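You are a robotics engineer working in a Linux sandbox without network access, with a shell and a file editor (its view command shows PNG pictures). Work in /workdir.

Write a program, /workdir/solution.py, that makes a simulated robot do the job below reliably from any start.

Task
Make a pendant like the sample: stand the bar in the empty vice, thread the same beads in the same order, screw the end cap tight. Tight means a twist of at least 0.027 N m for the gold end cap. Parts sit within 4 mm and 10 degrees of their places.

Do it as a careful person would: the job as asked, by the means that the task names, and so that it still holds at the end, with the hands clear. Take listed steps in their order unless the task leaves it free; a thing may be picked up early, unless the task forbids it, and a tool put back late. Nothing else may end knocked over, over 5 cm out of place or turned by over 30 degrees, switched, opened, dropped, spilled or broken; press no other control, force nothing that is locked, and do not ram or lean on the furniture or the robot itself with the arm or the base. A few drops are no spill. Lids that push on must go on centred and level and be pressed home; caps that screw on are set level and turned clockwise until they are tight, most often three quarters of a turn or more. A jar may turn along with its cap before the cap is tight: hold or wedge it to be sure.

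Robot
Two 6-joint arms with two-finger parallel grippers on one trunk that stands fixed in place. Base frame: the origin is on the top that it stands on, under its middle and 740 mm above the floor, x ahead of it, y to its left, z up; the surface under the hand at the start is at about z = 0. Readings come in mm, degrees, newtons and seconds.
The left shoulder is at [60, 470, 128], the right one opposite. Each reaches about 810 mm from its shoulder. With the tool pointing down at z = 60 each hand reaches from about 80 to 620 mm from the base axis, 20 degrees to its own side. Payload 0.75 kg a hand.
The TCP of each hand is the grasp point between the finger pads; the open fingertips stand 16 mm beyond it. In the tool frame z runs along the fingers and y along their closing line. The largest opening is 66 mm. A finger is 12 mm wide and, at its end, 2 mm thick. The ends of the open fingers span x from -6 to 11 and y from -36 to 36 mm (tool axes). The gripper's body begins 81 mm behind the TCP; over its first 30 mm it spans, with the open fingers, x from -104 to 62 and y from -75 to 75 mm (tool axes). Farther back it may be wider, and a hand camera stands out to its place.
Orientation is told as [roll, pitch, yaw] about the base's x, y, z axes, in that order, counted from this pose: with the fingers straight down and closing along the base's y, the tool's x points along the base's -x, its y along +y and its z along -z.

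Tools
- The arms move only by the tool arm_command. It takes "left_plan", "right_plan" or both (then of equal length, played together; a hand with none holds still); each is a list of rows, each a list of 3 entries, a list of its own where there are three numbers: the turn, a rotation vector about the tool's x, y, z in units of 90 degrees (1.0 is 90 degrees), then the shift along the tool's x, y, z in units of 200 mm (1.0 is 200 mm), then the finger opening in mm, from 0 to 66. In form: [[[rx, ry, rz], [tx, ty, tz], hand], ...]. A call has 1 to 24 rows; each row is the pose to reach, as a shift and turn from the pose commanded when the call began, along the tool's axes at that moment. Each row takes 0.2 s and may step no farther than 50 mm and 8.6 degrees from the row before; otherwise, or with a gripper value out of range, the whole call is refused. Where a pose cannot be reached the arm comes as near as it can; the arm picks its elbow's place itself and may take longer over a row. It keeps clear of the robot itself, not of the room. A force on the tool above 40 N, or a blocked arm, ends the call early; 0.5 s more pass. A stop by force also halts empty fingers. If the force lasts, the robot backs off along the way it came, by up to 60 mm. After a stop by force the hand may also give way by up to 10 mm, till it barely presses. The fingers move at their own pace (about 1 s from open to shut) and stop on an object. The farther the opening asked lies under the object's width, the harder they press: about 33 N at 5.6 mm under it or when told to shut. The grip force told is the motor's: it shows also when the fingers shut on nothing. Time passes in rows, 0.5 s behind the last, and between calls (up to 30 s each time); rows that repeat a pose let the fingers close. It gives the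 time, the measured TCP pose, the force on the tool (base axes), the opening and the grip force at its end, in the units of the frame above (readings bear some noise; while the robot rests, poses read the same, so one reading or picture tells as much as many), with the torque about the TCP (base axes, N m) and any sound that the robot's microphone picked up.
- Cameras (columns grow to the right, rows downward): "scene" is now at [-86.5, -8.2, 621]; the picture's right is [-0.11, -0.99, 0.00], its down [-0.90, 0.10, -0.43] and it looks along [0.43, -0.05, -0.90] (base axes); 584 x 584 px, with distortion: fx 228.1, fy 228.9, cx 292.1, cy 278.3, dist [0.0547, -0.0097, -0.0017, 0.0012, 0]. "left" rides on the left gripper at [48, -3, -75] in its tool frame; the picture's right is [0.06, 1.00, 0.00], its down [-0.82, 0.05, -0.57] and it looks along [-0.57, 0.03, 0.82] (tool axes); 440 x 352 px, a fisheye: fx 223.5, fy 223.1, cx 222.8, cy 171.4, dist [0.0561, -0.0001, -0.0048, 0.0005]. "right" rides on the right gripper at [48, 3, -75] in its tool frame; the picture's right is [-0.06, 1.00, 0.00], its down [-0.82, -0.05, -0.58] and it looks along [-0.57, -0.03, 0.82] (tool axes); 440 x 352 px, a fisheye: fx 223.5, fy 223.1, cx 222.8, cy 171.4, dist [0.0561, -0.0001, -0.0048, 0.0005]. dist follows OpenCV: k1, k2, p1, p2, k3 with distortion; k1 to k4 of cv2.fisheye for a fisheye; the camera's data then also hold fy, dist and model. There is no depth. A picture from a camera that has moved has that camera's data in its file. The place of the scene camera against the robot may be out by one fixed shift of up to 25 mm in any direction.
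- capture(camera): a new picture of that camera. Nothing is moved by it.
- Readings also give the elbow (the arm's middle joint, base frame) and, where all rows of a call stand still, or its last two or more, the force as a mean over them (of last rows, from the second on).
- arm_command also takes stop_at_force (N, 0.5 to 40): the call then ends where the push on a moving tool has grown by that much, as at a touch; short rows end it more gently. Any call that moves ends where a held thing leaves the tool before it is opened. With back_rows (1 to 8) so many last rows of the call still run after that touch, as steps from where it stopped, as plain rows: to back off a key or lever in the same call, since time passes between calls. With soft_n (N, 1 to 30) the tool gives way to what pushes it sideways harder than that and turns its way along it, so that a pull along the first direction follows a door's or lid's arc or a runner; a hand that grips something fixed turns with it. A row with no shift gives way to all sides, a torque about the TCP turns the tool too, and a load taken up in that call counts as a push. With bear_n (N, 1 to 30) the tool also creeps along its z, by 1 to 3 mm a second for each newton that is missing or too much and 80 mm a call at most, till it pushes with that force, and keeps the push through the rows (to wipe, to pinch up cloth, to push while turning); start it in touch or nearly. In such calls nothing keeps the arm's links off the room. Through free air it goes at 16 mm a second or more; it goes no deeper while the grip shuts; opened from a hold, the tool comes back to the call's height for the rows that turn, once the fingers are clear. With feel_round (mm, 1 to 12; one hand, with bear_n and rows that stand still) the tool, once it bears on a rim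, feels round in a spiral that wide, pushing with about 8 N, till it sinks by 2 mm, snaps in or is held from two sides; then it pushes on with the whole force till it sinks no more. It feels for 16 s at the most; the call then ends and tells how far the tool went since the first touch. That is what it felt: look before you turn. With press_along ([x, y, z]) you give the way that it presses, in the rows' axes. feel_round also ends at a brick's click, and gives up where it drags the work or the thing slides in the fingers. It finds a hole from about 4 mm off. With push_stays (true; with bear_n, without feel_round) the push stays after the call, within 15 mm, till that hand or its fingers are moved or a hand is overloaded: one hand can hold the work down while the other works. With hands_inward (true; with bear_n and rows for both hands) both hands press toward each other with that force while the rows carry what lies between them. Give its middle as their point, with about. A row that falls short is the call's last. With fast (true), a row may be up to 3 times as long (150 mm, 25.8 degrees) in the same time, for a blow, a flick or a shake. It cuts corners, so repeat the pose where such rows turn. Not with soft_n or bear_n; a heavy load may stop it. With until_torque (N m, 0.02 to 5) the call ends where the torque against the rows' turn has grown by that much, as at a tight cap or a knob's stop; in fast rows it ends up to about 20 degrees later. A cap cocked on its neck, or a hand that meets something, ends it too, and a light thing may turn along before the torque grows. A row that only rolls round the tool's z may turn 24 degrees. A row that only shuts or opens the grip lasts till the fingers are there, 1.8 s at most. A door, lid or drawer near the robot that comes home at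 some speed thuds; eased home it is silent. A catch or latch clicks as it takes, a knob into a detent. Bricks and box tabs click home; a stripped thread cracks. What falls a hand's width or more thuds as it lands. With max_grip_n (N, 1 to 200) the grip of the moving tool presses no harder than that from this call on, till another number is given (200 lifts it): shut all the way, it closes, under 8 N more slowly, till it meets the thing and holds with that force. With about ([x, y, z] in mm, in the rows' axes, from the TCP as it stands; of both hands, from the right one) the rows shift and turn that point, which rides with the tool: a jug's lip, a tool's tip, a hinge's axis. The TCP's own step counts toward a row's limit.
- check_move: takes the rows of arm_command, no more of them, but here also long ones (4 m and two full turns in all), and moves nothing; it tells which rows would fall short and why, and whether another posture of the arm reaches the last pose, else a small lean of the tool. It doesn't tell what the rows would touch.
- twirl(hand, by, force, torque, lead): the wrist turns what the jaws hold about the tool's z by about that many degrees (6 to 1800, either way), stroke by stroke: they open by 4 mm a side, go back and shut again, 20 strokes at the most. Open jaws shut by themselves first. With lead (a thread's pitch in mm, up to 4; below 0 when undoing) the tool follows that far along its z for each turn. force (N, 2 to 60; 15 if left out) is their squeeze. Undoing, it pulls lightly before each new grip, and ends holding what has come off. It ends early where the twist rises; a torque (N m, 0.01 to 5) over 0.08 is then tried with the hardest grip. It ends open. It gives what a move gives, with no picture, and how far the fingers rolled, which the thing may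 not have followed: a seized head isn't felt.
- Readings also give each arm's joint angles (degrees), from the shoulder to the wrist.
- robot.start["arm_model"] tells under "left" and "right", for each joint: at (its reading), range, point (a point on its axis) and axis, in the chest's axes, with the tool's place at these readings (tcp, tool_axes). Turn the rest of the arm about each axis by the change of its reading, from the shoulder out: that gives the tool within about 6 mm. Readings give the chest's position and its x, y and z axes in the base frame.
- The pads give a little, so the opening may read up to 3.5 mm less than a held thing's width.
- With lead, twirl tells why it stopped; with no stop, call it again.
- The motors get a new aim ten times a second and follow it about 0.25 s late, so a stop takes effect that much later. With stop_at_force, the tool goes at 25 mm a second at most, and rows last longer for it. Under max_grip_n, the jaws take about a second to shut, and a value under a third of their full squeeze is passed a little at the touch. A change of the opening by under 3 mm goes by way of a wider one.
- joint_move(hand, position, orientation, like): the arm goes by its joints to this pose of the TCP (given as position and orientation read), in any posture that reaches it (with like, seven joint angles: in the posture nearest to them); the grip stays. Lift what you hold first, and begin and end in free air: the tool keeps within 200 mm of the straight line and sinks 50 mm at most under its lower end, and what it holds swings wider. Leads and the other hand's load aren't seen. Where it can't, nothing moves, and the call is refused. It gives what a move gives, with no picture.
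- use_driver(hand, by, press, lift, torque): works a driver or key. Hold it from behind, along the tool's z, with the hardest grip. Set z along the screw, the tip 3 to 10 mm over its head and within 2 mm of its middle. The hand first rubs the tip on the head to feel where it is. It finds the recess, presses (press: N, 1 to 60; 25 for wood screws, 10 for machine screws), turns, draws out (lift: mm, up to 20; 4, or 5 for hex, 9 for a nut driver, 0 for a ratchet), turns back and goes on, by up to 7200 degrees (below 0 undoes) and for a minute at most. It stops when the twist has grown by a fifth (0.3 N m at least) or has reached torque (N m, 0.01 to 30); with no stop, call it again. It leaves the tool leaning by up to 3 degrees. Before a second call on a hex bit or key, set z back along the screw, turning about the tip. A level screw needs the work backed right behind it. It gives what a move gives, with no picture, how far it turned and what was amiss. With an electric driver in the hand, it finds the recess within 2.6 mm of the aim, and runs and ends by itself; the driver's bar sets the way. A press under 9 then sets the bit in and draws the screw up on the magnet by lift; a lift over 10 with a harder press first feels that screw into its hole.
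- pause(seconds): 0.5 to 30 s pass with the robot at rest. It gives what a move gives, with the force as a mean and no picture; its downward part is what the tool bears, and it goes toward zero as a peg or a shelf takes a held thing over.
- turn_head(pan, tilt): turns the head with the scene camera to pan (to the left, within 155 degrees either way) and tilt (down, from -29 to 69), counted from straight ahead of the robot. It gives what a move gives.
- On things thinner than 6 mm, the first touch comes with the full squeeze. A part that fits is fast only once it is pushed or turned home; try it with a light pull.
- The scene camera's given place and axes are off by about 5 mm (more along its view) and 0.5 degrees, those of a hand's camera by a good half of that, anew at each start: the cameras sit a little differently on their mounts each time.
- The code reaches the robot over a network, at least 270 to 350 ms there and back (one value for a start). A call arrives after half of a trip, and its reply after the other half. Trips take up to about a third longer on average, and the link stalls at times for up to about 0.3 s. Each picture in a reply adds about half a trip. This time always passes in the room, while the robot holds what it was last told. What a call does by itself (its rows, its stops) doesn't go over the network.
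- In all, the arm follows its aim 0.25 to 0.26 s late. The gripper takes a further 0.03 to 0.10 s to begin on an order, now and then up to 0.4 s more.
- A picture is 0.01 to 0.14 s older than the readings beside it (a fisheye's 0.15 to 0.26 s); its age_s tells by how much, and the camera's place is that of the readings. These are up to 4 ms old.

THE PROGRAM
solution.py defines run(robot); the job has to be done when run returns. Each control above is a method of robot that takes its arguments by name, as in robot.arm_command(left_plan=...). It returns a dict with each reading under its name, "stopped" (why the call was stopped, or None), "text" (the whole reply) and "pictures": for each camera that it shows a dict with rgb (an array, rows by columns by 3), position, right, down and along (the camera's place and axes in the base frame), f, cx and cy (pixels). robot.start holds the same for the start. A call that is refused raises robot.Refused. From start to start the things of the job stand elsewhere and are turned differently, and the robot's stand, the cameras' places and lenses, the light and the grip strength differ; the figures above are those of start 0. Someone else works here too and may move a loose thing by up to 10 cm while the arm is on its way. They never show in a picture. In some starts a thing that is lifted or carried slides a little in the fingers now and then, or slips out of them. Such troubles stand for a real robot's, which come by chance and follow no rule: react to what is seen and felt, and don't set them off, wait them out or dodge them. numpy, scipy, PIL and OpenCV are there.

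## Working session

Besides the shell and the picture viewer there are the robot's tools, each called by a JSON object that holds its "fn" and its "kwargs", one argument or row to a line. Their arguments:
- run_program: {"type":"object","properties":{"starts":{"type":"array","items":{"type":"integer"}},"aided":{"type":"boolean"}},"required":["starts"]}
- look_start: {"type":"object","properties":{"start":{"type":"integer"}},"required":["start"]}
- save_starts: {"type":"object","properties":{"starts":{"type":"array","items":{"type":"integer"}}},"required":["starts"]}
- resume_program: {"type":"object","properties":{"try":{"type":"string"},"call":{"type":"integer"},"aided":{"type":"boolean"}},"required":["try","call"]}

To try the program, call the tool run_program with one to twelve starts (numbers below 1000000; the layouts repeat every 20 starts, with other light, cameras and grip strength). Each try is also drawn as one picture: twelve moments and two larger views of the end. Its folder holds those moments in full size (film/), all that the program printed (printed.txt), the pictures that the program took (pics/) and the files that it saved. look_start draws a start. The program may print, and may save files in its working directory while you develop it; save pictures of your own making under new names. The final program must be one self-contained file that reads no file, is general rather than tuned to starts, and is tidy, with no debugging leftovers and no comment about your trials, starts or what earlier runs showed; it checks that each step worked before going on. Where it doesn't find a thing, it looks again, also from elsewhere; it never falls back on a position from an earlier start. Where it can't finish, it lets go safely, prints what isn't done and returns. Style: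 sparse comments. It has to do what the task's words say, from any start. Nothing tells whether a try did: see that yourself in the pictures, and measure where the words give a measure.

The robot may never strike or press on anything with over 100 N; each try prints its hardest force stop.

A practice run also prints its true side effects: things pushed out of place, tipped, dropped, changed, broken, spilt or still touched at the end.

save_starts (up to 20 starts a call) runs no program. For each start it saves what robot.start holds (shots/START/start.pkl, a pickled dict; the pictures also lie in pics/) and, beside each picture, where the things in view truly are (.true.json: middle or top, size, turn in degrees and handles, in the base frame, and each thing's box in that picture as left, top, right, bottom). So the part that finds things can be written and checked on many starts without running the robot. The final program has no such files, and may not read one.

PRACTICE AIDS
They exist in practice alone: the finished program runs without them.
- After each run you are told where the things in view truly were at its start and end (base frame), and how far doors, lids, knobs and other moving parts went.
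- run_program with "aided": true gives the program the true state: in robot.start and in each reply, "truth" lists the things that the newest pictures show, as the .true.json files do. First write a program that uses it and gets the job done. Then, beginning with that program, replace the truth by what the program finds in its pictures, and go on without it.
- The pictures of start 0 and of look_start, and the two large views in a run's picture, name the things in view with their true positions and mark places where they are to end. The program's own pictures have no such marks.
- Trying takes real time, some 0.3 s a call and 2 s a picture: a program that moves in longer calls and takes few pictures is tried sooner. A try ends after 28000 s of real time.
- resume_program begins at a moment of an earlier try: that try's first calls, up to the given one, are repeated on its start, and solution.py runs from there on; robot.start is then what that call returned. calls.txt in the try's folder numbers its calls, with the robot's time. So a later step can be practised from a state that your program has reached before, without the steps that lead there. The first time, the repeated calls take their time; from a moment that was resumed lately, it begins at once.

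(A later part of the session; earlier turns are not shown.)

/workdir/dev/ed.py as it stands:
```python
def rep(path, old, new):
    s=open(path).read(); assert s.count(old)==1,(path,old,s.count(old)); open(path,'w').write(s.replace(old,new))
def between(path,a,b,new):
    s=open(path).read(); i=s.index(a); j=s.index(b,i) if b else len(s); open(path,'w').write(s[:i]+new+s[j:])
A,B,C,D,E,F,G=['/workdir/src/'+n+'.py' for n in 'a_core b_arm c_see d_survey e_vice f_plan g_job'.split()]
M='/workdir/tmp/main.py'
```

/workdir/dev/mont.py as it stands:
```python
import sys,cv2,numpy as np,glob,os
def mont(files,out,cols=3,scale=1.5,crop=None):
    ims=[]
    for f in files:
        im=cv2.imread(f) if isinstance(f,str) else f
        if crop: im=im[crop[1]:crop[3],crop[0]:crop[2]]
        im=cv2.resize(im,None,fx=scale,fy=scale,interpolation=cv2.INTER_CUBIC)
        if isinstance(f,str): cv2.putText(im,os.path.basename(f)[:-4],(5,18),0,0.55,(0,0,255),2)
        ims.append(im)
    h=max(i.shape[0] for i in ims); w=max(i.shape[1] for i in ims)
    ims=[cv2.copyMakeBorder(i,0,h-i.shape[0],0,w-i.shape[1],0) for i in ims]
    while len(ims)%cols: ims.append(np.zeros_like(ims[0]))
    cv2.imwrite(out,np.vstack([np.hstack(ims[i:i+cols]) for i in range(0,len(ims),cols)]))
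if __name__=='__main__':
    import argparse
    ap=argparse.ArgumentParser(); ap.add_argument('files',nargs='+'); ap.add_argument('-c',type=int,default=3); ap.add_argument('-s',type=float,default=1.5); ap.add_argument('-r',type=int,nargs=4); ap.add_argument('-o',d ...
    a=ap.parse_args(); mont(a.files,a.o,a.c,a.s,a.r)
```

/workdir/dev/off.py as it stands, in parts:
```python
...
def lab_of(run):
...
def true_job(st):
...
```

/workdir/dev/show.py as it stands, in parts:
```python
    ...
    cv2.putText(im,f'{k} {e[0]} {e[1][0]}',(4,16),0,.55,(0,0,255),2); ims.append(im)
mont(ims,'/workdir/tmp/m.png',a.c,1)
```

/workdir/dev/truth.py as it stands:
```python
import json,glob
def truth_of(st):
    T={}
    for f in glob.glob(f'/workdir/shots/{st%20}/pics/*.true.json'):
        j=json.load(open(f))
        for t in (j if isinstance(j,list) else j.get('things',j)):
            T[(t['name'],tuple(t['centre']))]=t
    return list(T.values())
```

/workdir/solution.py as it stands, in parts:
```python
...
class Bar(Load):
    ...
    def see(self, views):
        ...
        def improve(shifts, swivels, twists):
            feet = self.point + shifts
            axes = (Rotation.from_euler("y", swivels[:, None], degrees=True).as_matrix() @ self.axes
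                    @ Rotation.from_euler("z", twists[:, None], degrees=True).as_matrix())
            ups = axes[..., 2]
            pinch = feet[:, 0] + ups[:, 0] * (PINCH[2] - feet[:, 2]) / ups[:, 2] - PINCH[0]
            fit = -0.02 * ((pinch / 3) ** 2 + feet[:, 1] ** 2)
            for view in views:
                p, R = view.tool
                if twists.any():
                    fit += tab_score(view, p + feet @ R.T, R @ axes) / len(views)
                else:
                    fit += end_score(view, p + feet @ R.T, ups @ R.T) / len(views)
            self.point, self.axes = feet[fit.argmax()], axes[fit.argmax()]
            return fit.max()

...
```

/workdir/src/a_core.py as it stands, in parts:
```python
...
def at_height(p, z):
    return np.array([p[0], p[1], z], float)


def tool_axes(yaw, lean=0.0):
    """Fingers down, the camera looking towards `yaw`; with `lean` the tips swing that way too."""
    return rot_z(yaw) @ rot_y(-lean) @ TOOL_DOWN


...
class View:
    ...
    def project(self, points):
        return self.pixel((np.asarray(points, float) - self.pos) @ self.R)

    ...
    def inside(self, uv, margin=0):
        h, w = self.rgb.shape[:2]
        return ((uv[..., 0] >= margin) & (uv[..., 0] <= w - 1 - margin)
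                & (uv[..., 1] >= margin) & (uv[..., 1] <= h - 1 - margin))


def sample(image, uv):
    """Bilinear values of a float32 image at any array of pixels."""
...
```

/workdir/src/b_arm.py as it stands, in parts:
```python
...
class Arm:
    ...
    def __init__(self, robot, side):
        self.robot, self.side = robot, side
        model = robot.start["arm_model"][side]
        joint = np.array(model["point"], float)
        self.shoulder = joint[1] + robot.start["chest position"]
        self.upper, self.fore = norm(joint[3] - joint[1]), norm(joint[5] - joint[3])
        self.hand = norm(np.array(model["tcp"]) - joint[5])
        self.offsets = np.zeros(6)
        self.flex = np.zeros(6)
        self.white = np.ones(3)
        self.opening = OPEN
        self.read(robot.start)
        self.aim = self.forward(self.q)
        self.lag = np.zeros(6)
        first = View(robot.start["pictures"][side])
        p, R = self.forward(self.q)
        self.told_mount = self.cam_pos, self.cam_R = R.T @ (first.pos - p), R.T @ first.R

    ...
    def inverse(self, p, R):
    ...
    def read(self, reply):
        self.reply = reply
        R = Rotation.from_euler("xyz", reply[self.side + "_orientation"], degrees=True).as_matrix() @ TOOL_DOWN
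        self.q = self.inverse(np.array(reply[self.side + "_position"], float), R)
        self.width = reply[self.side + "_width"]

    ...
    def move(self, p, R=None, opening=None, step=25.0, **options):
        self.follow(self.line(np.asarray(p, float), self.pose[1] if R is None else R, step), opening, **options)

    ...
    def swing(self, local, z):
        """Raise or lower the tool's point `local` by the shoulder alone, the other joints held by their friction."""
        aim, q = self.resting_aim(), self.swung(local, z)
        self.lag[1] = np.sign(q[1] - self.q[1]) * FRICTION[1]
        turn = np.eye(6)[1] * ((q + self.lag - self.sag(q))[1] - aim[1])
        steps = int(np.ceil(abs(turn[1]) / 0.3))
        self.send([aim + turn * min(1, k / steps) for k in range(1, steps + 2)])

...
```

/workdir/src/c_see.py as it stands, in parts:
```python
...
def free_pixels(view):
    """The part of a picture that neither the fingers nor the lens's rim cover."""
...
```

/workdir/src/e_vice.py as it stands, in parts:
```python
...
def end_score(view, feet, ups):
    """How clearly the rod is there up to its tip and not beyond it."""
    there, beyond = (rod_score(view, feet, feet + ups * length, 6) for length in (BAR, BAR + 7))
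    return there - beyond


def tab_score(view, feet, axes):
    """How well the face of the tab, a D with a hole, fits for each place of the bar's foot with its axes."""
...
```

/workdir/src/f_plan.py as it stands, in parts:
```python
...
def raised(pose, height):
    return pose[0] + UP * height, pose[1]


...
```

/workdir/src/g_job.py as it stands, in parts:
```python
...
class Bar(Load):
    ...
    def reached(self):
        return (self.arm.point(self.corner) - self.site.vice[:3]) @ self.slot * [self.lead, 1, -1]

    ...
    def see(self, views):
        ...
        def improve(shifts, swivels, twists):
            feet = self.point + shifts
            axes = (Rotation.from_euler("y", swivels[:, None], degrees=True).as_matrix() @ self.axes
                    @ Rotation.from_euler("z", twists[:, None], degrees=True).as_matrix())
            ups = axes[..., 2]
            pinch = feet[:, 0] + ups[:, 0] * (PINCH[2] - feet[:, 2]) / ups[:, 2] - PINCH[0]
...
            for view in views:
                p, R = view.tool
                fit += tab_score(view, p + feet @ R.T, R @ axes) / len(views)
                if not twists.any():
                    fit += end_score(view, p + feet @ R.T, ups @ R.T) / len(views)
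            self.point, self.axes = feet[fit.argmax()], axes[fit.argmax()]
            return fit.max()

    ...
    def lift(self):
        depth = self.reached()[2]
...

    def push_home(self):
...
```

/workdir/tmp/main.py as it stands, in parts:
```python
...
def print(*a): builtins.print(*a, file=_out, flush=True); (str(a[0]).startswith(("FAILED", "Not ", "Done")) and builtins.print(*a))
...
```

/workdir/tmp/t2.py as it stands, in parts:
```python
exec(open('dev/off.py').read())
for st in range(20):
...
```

```bash
cd /workdir && cat > tmp/e1.py <<'EOF'
exec(open('dev/ed.py').read())
rep(G,"fit = -0.02 * ((pinch / 3) ** 2 + feet[:, 1] ** 2)","fit = -0.02 * ((pinch / 3.5) ** 4 + feet[:, 1] ** 2 + (swivels / 12) ** 2 + (twists / 10) ** 2)")
rep(G,'''                if twists.any():
                    fit += tab_score(view, p + feet @ R.T, R @ axes) / len(views)
                else:
                    fit += end_score(view, p + feet @ R.T, ups @ R.T) / len(views)
''','''                fit += tab_score(view, p + feet @ R.T, R @ axes) / len(views)
                if not twists.any():
                    fit += end_score(view, p + feet @ R.T, ups @ R.T) / len(views)
''')
rep(G,'''        depth = self.reached()[2]
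        if depth > 6:
            self.arm.move(*raised(self.arm.pose, depth - 3), step=2)
        self.arm.swing(self.corner, self.site.vice[2] + 8)
''','''        depth = self.reached()[2]
        if depth > 5:
            self.arm.move(*raised(self.arm.pose, depth - 2), step=2)
        for height in (8, 11, 14):
            if self.reached()[2] > -5:
                self.arm.swing(self.corner, self.site.vice[2] + height)
''')
EOF
python3 tmp/e1.py
cat > tmp/t1.py <<'EOF'
exec(open('dev/off.py').read())
arms,views,conv=lab_of('027_start36')
ims=[]
def draw(v,pts):
    im=cv2.resize(np.ascontiguousarray(v.rgb[...,::-1]),None,fx=1.8,fy=1.8,interpolation=cv2.INTER_CUBIC)
    im=np.uint8(255*(im/255.)**0.6)
    for P,col in pts:
        for p in v.project(P): cv2.circle(im,tuple(np.round(p*1.8).astype(int).tolist()),1,col,-1)
    return im
b=np.array([60,-470,0.])
def ringp(c,r,z): t=np.radians(np.arange(0,360,4)); return np.c_[c[0]+r*np.cos(t),c[1]+r*np.sin(t),0*t+z]
vs=[v for v in views if v.inside(v.project(b+[0,50,20]),20) and sample(free_pixels(v),v.project(b+[0,50,20])[None])[0]>0.5 and v.arm.side=='right']
print([(views.index(v),v.pos.round()) for v in vs])
for v in vs[:4]: ims.append(draw(v,[(ringp(b,85,0),(0,0,255)),(ringp(b,55,20),(0,255,0)),(ringp(b,55,80),(255,255,0))]))
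mont(ims,'/workdir/tmp/m.png',2,1)
a=arms['right']; print(a.upper,a.fore,a.hand,a.shoulder)
print([ (j['range']) for j in [dict(range=r) for r in a.robot.start['arm_model']['right']['range']]])
j=true_job(16); print(j.site.vice, j.site.board.middle, j.site.board.yaw, j.site.holder, j.site.sample,[(p.kind,p.middle) for p in j.site.parts])
for z in (15,50,110,160): print(z,a.inverse(at_height(j.site.vice,z),tool_axes(70)))
EOF
python3 tmp/t1.py; grep -v "^parts" runs/027_start36/out.txt | head
```

```text
[(9, array([ 245., -148.,  295.])), (10, array([ 180., -119.,  296.])), (12, array([ 100., -291.,  299.]))]
305.9034651650746 299.945995139125 199.72668825172062 [  60.1 -470.   128.1]
[[-175.0, 175.0], [-104.0, 70.0], [0.0, 0.0], [2.0, 178.0], [-175.0, 175.0], [-105.0, 126.0], [-175.0, 175.0]]
[  97. -342.   24. -109.    0.    0.] [ 158. -116.   12.] 90.0 [ 198.  -43.   26. -180.] [118.  19.  36.] [('silver', array([361., -97.,   4.])), ('teal', array([ 324., -209.,    6.])), ('purple', array([ 381., -244.,    6.])), ('orange', array([ 303., -142.,    6.])), ('blue', array([  13., -150.,    6.])), ('silver', array([286., 117.,   4.])), ('gold', array([223., 158.,   6.])), ('pink', array([ 159., -276.,   18.])), ('green', array([ 111., -232.,   18.]))]
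15 [ 73.92 -15.77 149.61   0.    46.16   3.92]
50 [ 73.92 -23.28 145.37   0.    57.9    3.92]
110 [ 73.92 -30.52 136.36   0.    74.15   3.92]
160 [ 73.92 -32.79 127.67   0.    85.11   3.92]
The sample, from the vice up: silver, teal, purple, orange, blue, silver
vice 17 [  93.24 -338.     29.37   71.31   12.68   -0.11] [  95 -337   18] y-109 t12
FAILED ['run', 'run', 'level_vice', 'cheapest'] Trouble('there is no way to take hold of the vice')
```

View /workdir/tmp/m.png

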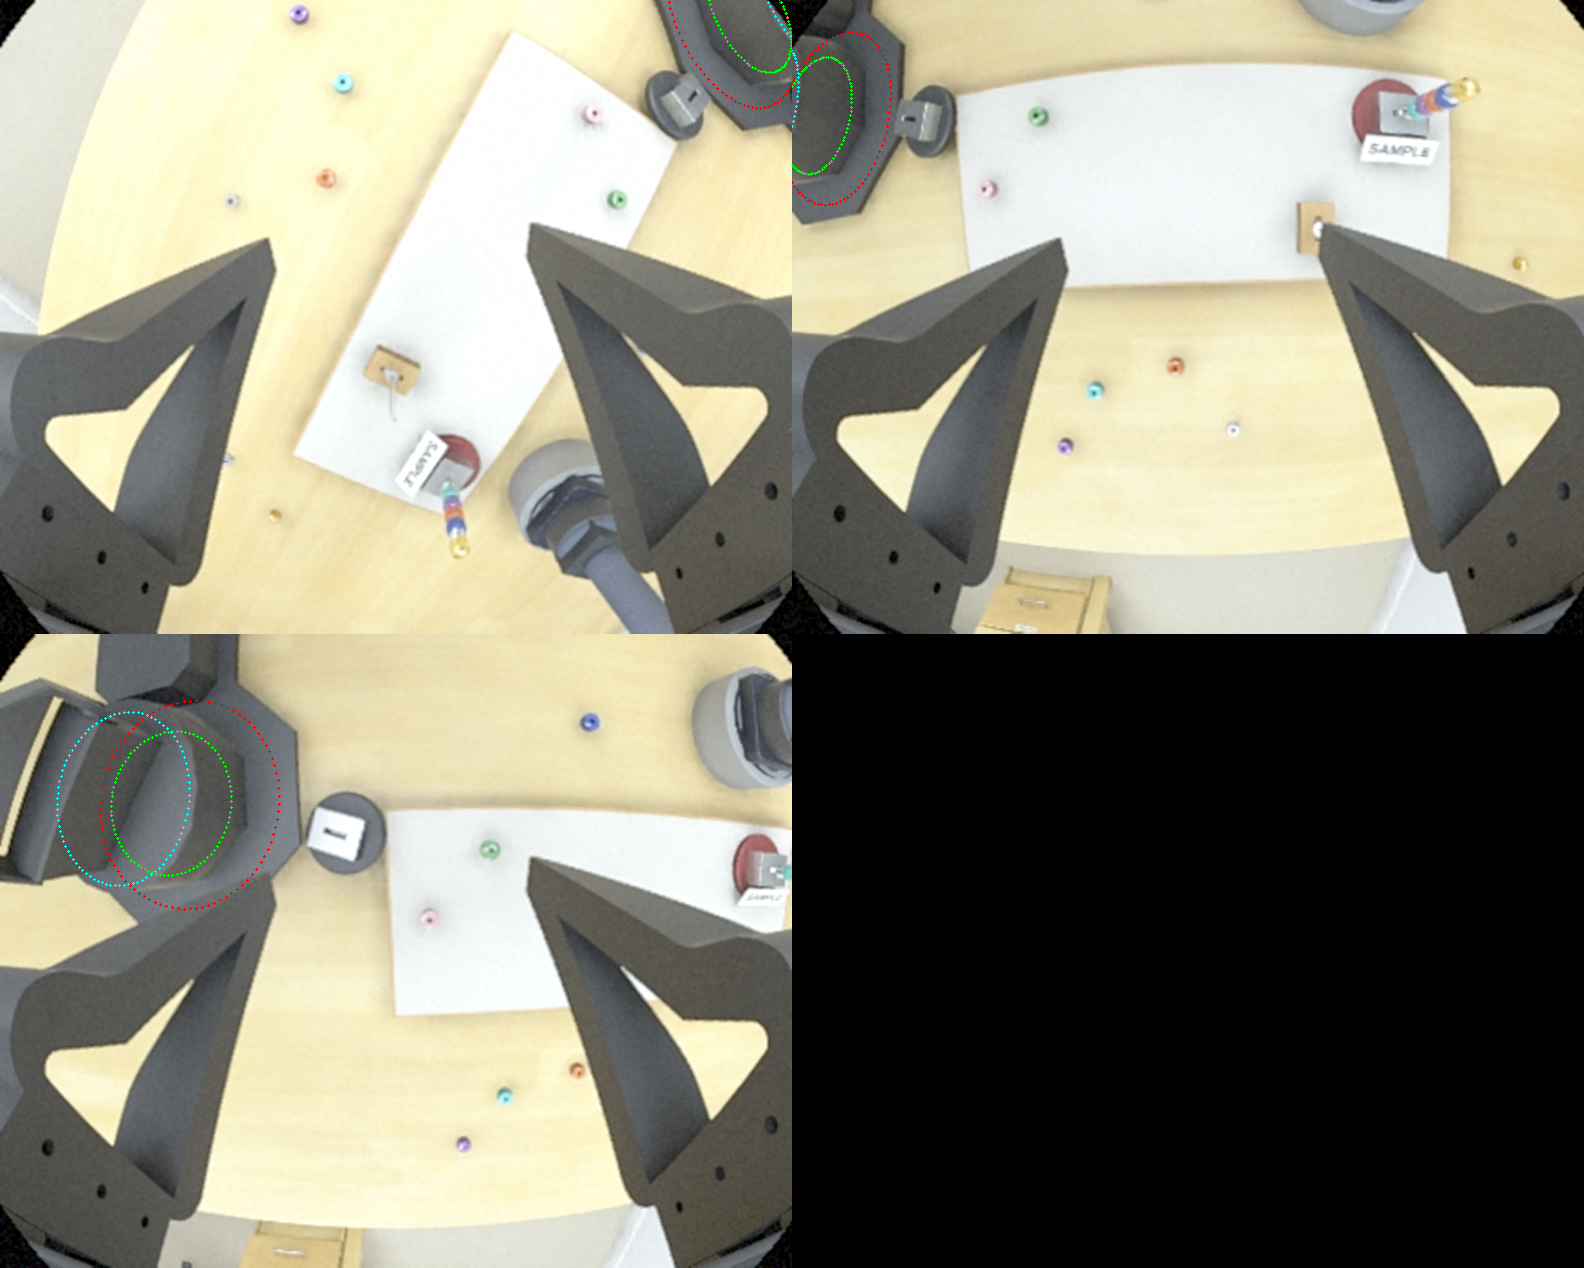

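```bash
cd /workdir; wc -l src/*.py dev/*.py tmp/main*.py; cat src/a_core.py src/b_arm.py
```

```text
   198 src/a_core.py
   259 src/b_arm.py
   203 src/c_see.py
   291 src/d_survey.py
   192 src/e_vice.py
    95 src/f_plan.py
   731 src/g_job.py
    33 dev/base0.py
    11 dev/cam.py
     6 dev/ed.py
    64 dev/exp.py
    29 dev/kin.py
    17 dev/mont.py
    50 dev/off.py
    26 dev/plot.py
    16 dev/show.py
     8 dev/truth.py
    64 tmp/main.py
    52 tmp/main_bar.py
    53 tmp/main_hooks.py
  2398 total
"""Make a bead pendant like the sample: bar into the vice, beads onto the bar, cap screwed tight.

Lengths are in mm and angles in degrees, in the robot's base frame unless said otherwise.
"""
import cv2
import numpy as np
from scipy import ndimage
from scipy.optimize import least_squares
from scipy.spatial.transform import Rotation

UP = np.array([0.0, 0.0, 1.0])
TOOL_DOWN = np.diag([-1.0, 1.0, -1.0])


class Trouble(Exception):
    """A step that did not work and cannot be made good."""


class Mishap(Trouble):
    """Something went wrong that a new attempt may make good."""


# ---------------------------------------------------------------- geometry

def rot_y(deg):
    c, s = np.cos(np.radians(deg)), np.sin(np.radians(deg))
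    return np.array([[c, 0, s], [0, 1, 0], [-s, 0, c]])


def rot_z(deg):
    c, s = np.cos(np.radians(deg)), np.sin(np.radians(deg))
    return np.array([[c, -s, 0], [s, c, 0], [0, 0, 1]])


def from_rotvec(deg):
    return cv2.Rodrigues(np.radians(np.asarray(deg, float)))[0]


def to_rotvec(R):
    return Rotation.from_matrix(R).as_rotvec(degrees=True)


def wrap(deg, period=360.0):
    return (deg + period / 2) % period - period / 2


def norm(v):
    return np.linalg.norm(v, axis=-1)


def unit(v):
    return v / np.maximum(norm(v), 1e-9)[..., None]


def heading(v):
    return np.degrees(np.arctan2(v[1], v[0]))


def flat_dir(deg):
    return rot_z(deg)[:, 0]


def at_height(p, z):
    return np.array([p[0], p[1], z], float)


def tool_axes(yaw, lean=0.0):
    """Fingers down, the camera looking towards `yaw`; with `lean` the tips swing that way too."""
    return rot_z(yaw) @ rot_y(-lean) @ TOOL_DOWN


def yaw_of(R):
    return heading(R[:, 1]) - 90


# ---------------------------------------------------------------- pictures

class View:
    """A picture together with the place and axes of its camera."""

    def __init__(self, picture):
        self.rgb = np.asarray(picture["rgb"])
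        self.focal = np.array([picture["f"], picture.get("fy", picture["f"])], float)
        self.middle = np.array([picture["cx"], picture["cy"]], float)
        self.dist = np.array(picture.get("dist", np.zeros(5)), float)
        self.fisheye = picture.get("model") == "fisheye"
        self.pos = np.array(picture["position"], float)
        u, _, vt = np.linalg.svd(np.array([picture["right"], picture["down"], picture["along"]]).T)
        self.R = u @ vt

    def pixel(self, local):
        k = self.dist
        if self.fisheye:
            r = np.maximum(np.hypot(local[..., 0], local[..., 1]), 1e-9)
            t = np.arctan2(r, local[..., 2])
            s = t * t
            xy = local[..., :2] * (t * (1 + s * (k[0] + s * (k[1] + s * (k[2] + s * k[3])))) / r)[..., None]
        else:
            x, y = np.moveaxis(local[..., :2] / np.maximum(local[..., 2:], 1e-3), -1, 0)
            s = np.minimum(x * x + y * y, 4.0)
            g = 1 + s * (k[0] + s * (k[1] + s * k[4]))
            xy = np.stack([x * g + 2 * k[2] * x * y + k[3] * (s + 2 * x * x),
                           y * g + 2 * k[3] * x * y + k[2] * (s + 2 * y * y)], -1)
        return xy * self.focal + self.middle

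    def project(self, points):
        return self.pixel((np.asarray(points, float) - self.pos) @ self.R)

    def ray(self, uv):
        uv = np.asarray(uv, float)
        guess = (uv - self.middle) / self.focal
        for _ in range(12):
            if self.fisheye:
                t = np.maximum(norm(guess), 1e-9)[..., None]
                local = np.concatenate([guess * np.sin(t) / t, np.cos(t)], -1)
            else:
                local = unit(np.concatenate([guess, np.ones_like(guess[..., :1])], -1))
            guess = guess + 0.85 * (uv - self.pixel(local)) / self.focal
        return local @ self.R.T

    def hit(self, uv, z):
        d = self.ray(uv)
        return self.pos + d * ((z - self.pos[2]) / np.minimum(d[..., 2], -1e-3))[..., None]

    def px_per_mm(self, point):
        return self.focal[0] / norm(np.asarray(point) - self.pos)

    def inside(self, uv, margin=0):
        h, w = self.rgb.shape[:2]
        return ((uv[..., 0] >= margin) & (uv[..., 0] <= w - 1 - margin)
                & (uv[..., 1] >= margin) & (uv[..., 1] <= h - 1 - margin))


def sample(image, uv):
    """Bilinear values of a float32 image at any array of pixels."""
    flat = np.asarray(uv, np.float32).reshape(-1, 2)
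    pad = np.zeros((-len(flat) % 1024, 2), np.float32)
    grid = np.concatenate([flat, pad]).reshape(-1, 1024, 2)
    out = cv2.remap(image, grid, None, cv2.INTER_LINEAR, borderMode=cv2.BORDER_REPLICATE)
    return out.reshape(-1, *image.shape[2:])[:len(flat)].reshape(uv.shape[:-1] + image.shape[2:])


def find_edges(image, uv, normal, reach, sign=0):
    """Offsets along the normals to the strongest steps in the image, and their strengths.

    With a sign, only steps that rise (1) or fall (-1) along the normal count.
    """
    t = np.arange(-reach - 1.5, reach + 1.51, 0.25)
    values = sample(image, uv[:, None] + t[None, :, None] * normal[:, None])
    step = values[:, 4:] - values[:, :-4]
    if step.ndim == 3:
        step = norm(step)
    else:
        sign = np.reshape(sign, (-1, 1))
        step = np.where(sign, np.maximum(step * sign, 0), np.abs(step))
    t = t[2:-2]
    best = (step * (np.abs(t) <= reach) * (1 - 0.3 * np.abs(t) / reach)).argmax(1)
    peak = step[np.arange(len(uv)), best]
    weight = np.maximum(step - 0.6 * peak[:, None], 0) * (np.abs(t[None] - t[best][:, None]) < 1.8)
    return (weight * t).sum(1) / (weight.sum(1) + 1e-9), peak


def fit_outline(image, outline, x0, reaches, spread, sign=0, faint=0.0):
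    """Fit parameters so that outline(x) -> (pixels, normals, valid) lies on edges of the image.

    Returns the parameters and the share of the valid points that met an edge.
    """
    x0 = np.array(x0, float)
    x, share = x0.copy(), 0.0
    for reach in reaches:
        uv, normal, valid = outline(x)
        offset, strength = find_edges(image, uv, normal, reach, sign)
        use = valid & (strength > faint)
        if use.sum() < len(x) + 3:
            return x, 0.0
        target = uv + normal * offset[:, None]

        def misfit(y):
            return np.r_[((outline(y)[0] - target) * normal).sum(1)[use], (y - x0) / spread * 0.3]

        fit = least_squares(misfit, x, loss="cauchy", f_scale=max(0.35, reach / 8), max_nfev=12)
        x = fit.x
        share = (np.abs(fit.fun[:use.sum()]) < 0.6).sum() / valid.sum()
    return x, share


def outline_of(view, points, tangents, shift=0.0):
    """Pixels and unit normals (to the left of the tangents, seen from the camera) of 3D edge points."""
    uv = view.project(points + shift)
    d = unit(view.project(points + shift + 0.01 * unit(tangents)) - uv)
    return uv, np.stack([d[..., 1], -d[..., 0]], -1)


def along_edges(edges, count):
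    """Points and tangents spread over straight edges, leaving out their ends."""
    t = np.linspace(0.12, 0.88, count)[:, None]
    points = np.concatenate([a + t * (b - a) for a, b in edges])
    return points, np.repeat([b - a for a, b in edges], count, axis=0)


# ---------------------------------------------------------------- arms

TIP_Z = 16.0
TIPS = np.array([0.0, 0.0, TIP_Z])
LEAST_BEND = 18.0
OPEN = 66.0
ROLL_LIMIT = 165.0
# Edges of a finger's end in the tool frame, y counted from the pad.
FINGER_EDGES = np.array([[[12.3, 11.3, -3.3], [8.6, 1.9, 15.9]],
                         [[8.6, -0.1, 15.9], [-1.1, -0.1, 15.9]],
                         [[-1.1, -0.1, 15.9], [-11.8, 3.0, -13.3]]])
FRICTION = np.array([0.24, 0.55, 0.5, 0.1, 0.12, 0.3])
SAG = np.array([0.0, 1.15, 0.6, 0.2, 0.0, 0.0])


class Arm:
    """One arm: its kinematics, the errors of its readings, its moves and its camera.

    Poses handed in and out are true ones; the robot's own numbers are called read or aimed.
    """

    def __init__(self, robot, side):
        self.robot, self.side = robot, side
        model = robot.start["arm_model"][side]
        joint = np.array(model["point"], float)
        self.shoulder = joint[1] + robot.start["chest position"]
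        self.upper, self.fore = norm(joint[3] - joint[1]), norm(joint[5] - joint[3])
        self.hand = norm(np.array(model["tcp"]) - joint[5])
        self.offsets = np.zeros(6)
        self.flex = np.zeros(6)
        self.white = np.ones(3)
        self.opening = OPEN
        self.read(robot.start)
        self.aim = self.forward(self.q)
        self.lag = np.zeros(6)
        first = View(robot.start["pictures"][side])
        p, R = self.forward(self.q)
        self.told_mount = self.cam_pos, self.cam_R = R.T @ (first.pos - p), R.T @ first.R

    # kinematics

    def forward(self, q):
        plane = rot_z(q[0])
        fore = plane @ rot_y(q[1] + q[2])
        R = fore @ rot_z(q[3]) @ rot_y(q[4]) @ rot_z(q[5])
        wrist = self.shoulder + self.upper * (plane @ rot_y(q[1]))[:, 2] + self.fore * fore[:, 2]
        return wrist + self.hand * R[:, 2], R

    def inverse(self, p, R):
        d = p - self.hand * R[:, 2] - self.shoulder
        a, b, c = self.upper, self.fore, norm(d)
        bend = np.arccos(np.clip((c * c - a * a - b * b) / (2 * a * b), -1, 1))
        lift = np.arctan2(np.hypot(d[0], d[1]), d[2]) - np.arctan2(b * np.sin(bend), a + b * np.cos(bend))
        arm = [heading(d), np.degrees(lift), np.degrees(bend)]
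        W = (rot_z(arm[0]) @ rot_y(arm[1] + arm[2])).T @ R
        wrist = [np.arctan2(W[1, 2], W[0, 2]), np.arccos(np.clip(W[2, 2], -1, 1)), np.arctan2(W[2, 1], -W[2, 0])]
        return np.r_[arm, np.degrees(wrist)]

    def loads(self, q):
        """How much the hand's weight bears on each joint, near 1 at most."""
        p, R = self.forward(q)
        plane = rot_z(q[0])
        mass = p - 120 * R[:, 2] - 20 * R[:, 0]
        wrist = p - self.hand * R[:, 2]
        elbow = self.shoulder + self.upper * (plane @ rot_y(q[1]))[:, 2]
        fore = plane @ rot_y(q[1] + q[2])
        joints = [(self.shoulder, plane[:, 1], 600), (elbow, plane[:, 1], 300),
                  (wrist, fore[:, 2], 100), (wrist, (fore @ rot_z(q[3]))[:, 1], 100)]
        return np.array([0] + [(axis[1] * (mass - at)[0] - axis[0] * (mass - at)[1]) / arm
                               for at, axis, arm in joints] + [0])

    def true_pose(self, q):
        return self.forward(q + self.offsets + self.flex * self.loads(q))

    def joints_for(self, p, R):
        q = self.inverse(p, R) - self.offsets
        return q - self.flex * self.loads(q)

    def can_reach(self, p, R, bend=LEAST_BEND):
        q = self.joints_for(p, R)
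        return bool(bend < q[2] < 158 and -80 < q[1] < 78 and abs(q[3]) < 100 and 12 < q[4] < 121
                    and abs(q[5]) < ROLL_LIMIT)

    def within_reach(self, p, R):
        """The pose itself or, where it lies too far out, the same fingertips with the hand leaning."""
        tips = p + R @ TIPS
        axis = unit(np.cross(tips - self.shoulder, UP))
        for lean in np.arange(0, 45, 0.5):
            turned = from_rotvec(axis * lean) @ R
            if self.joints_for(tips - turned @ TIPS, turned)[2] > LEAST_BEND:
                break
        return tips - turned @ TIPS, turned

    # readings

    def read(self, reply):
        self.reply = reply
        R = Rotation.from_euler("xyz", reply[self.side + "_orientation"], degrees=True).as_matrix() @ TOOL_DOWN
        self.q = self.inverse(np.array(reply[self.side + "_position"], float), R)
        self.width = reply[self.side + "_width"]

    @property
    def pose(self):
        return self.true_pose(self.q)

    def point(self, local):
        p, R = self.pose
        return p + R @ local

    def look(self):
        return self.view_of(self.robot.capture(camera=self.side)["pictures"][self.side])

    def view_of(self, picture):
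        view = View(picture)
        R = view.R @ self.told_mount[1].T
        self.q = self.inverse(view.pos - R @ self.told_mount[0], R)
        view.arm, view.q, view.width = self, self.q.copy(), self.width
        return self.place_view(view)

    def place_view(self, view):
        view.tool = p, R = self.true_pose(view.q)
        view.pos, view.R = p + R @ self.cam_pos, R @ self.cam_R
        return view

    def find_own_fingers(self, views):
        """Correct the camera's place on the hand by where the open fingertips show."""
        found = []
        for view in views:
            p, R = view.tool
            edges = []
            for side in (-1, 1):
                ends = (FINGER_EDGES + [0, view.width / 2, 0]) * [1, side, 1]
                edges += list(ends if side < 0 else ends[:, ::-1])
            points, tangents = along_edges(edges, 10)

            def outline(x):
                uv, normal = outline_of(view, p + (points - x) @ R.T, tangents @ R.T)
                return uv, normal, np.ones(len(uv), bool)

            grey = cv2.GaussianBlur(view.rgb.astype(np.float32).mean(2), (0, 0), 0.6)
            shift, share = fit_outline(grey, outline, np.zeros(3), (24, 14, 8, 4, 3, 3), 8.0, sign=1)
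            if share > 0.8:
                found.append(shift)
        if found:
            self.cam_pos = self.cam_pos + np.median(found, axis=0)
        return len(found)

    # moves

    def send(self, aims, opening=None, **options):
        """Play joint aims as rows."""
        self.opening = self.opening if opening is None else float(opening)
        poses = [self.forward(q) for q in aims]
        for i in range(0, len(poses), 24):
            p0, R0 = self.aim
            rows = [[(to_rotvec(R0.T @ R) / 90).tolist(), (R0.T @ (p - p0) / 200).tolist(), self.opening]
                    for p, R in poses[i:i + 24]]
            reply = self.robot.arm_command(**{self.side + "_plan": rows}, **options)
            self.read(reply)
            self.aim = poses[i:i + 24][-1]
            if reply["stopped"] or "out of reach" in reply["text"]:
                self.regain_aim()
                if reply["stopped"]:
                    raise Mishap(reply["stopped"])
                break

    def regain_aim(self):
        """Rows are relative; a joint move is the only order that names an absolute pose."""
        p, R = self.forward(self.q - self.sag(self.q))
        angles = Rotation.from_matrix(R @ TOOL_DOWN).as_euler("xyz", degrees=True)
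        self.read(self.robot.joint_move(hand=self.side, position=p.tolist(), orientation=angles.tolist(),
                                        like=self.reply[self.side + "_joint angles"]))
        self.aim, self.lag = (p, R), np.zeros(6)

    def sag(self, q):
        return SAG * self.loads(q)

    def line(self, p, R, step, start=None):
        """True poses along a straight line; the roll takes the way that its joint allows."""
        p0, R0 = self.pose if start is None else start
        q0, q1 = self.inverse(p0, R0), self.inverse(p, R)
        turn = wrap(q1[0] - q0[0]) - (q1[5] - q0[5])
        rest = to_rotvec(R0.T @ rot_z(-turn) @ R)
        if norm(rest) > 60:
            spin = to_rotvec(R @ R0.T)[2]
            turn += wrap(spin - turn)
            rest = to_rotvec(R0.T @ rot_z(-turn) @ R)
        n = int(max(1, np.ceil(norm(p - p0) / step), np.ceil((abs(turn) + norm(rest)) / 6.5)))
        return [(p0 + t * (p - p0), rot_z(t * turn) @ R0 @ from_rotvec(t * rest)) for t in np.arange(1, n + 1) / n]

    def follow(self, poses, opening=None, hold=1, **options):
        """Go through true poses, aiming each joint ahead by its friction and sag."""
        aims, last = [], self.q
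        for pose in poses:
            q = self.joints_for(*self.within_reach(*pose))
            self.lag = np.clip(self.lag + 4 * (q - last), -FRICTION, FRICTION)
            aims.append(q + self.lag - self.sag(q))
            last = q
        self.send(aims + aims[-1:] * hold, opening, **options)

    def move(self, p, R=None, opening=None, step=25.0, **options):
        self.follow(self.line(np.asarray(p, float), self.pose[1] if R is None else R, step), opening, **options)

    def swung(self, local, z):
        """The joint readings at which the shoulder alone has brought the tool's point `local` to height z."""
        q, shoulder = self.q.copy(), np.eye(6)[1]
        for _ in range(3):
            here, there = (p[2] + R[2] @ local for p, R in map(self.true_pose, (q, q + shoulder)))
            q += shoulder * (z - here) / (there - here)
        return q

    def resting_aim(self):
        """The present aim without the lead that would let the big joints creep."""
        aim = self.inverse(*self.aim) - self.lag * [1, 1, 1, 0, 0, 0]
        self.lag[:3] = 0
        return aim

    def steer(self, point, local, tolerance=0.5):
        """Aim the tool's point `local` at `point` with the wrist, which has the least friction.

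        A difference in height is left to the shoulder.
        """
        for _ in range(6):
            q = self.swung(local, point[2])
            here, *nudged = [(p + R @ local)[:2] for p, R in map(self.true_pose, q + np.eye(6)[[0, 3, 4]] * [[0], [1], [1]])]
            if norm(point[:2] - here) < tolerance:
                break
            aim = self.resting_aim()
            aim[3:5] += 0.7 * np.linalg.solve((nudged - here).T, point[:2] - here)
            self.send([aim])

    def swing(self, local, z):
        """Raise or lower the tool's point `local` by the shoulder alone, the other joints held by their friction."""
        aim, q = self.resting_aim(), self.swung(local, z)
        self.lag[1] = np.sign(q[1] - self.q[1]) * FRICTION[1]
        turn = np.eye(6)[1] * ((q + self.lag - self.sag(q))[1] - aim[1])
        steps = int(np.ceil(abs(turn[1]) / 0.3))
        self.send([aim + turn * min(1, k / steps) for k in range(1, steps + 2)])

    def touch(self, local, expected, lowest):
        """Lower the tool's point `local` till it stops following: at about the expected height, or for long."""
        z, heights = self.point(local)[2], [np.inf] * 8
        while heights[-1] > lowest:
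            z = min(z, heights[-1]) - 1.2
            self.swing(local, z)
            heights.append(self.point(local)[2])
            if heights[-4] - heights[-1] < 1.3 if heights[-1] < expected + 3 else heights[-9] - heights[-1] < 3:
                break

    def grip(self, opening, **options):
        self.send([self.resting_aim()] * 2, opening, **options)

    def roll(self, by):
        """Turn the last joint alone. Returns the torque read against a clockwise turn."""
        aim, steps = self.resting_aim(), int(np.ceil(abs(by) / 20 + 1e-6))
        self.send([aim + np.eye(6)[5] * by * k / steps for k in range(1, steps + 1)])
        return -self.forward(self.q)[1][:, 2] @ self.reply[self.side + "_wrist_torque"]
```

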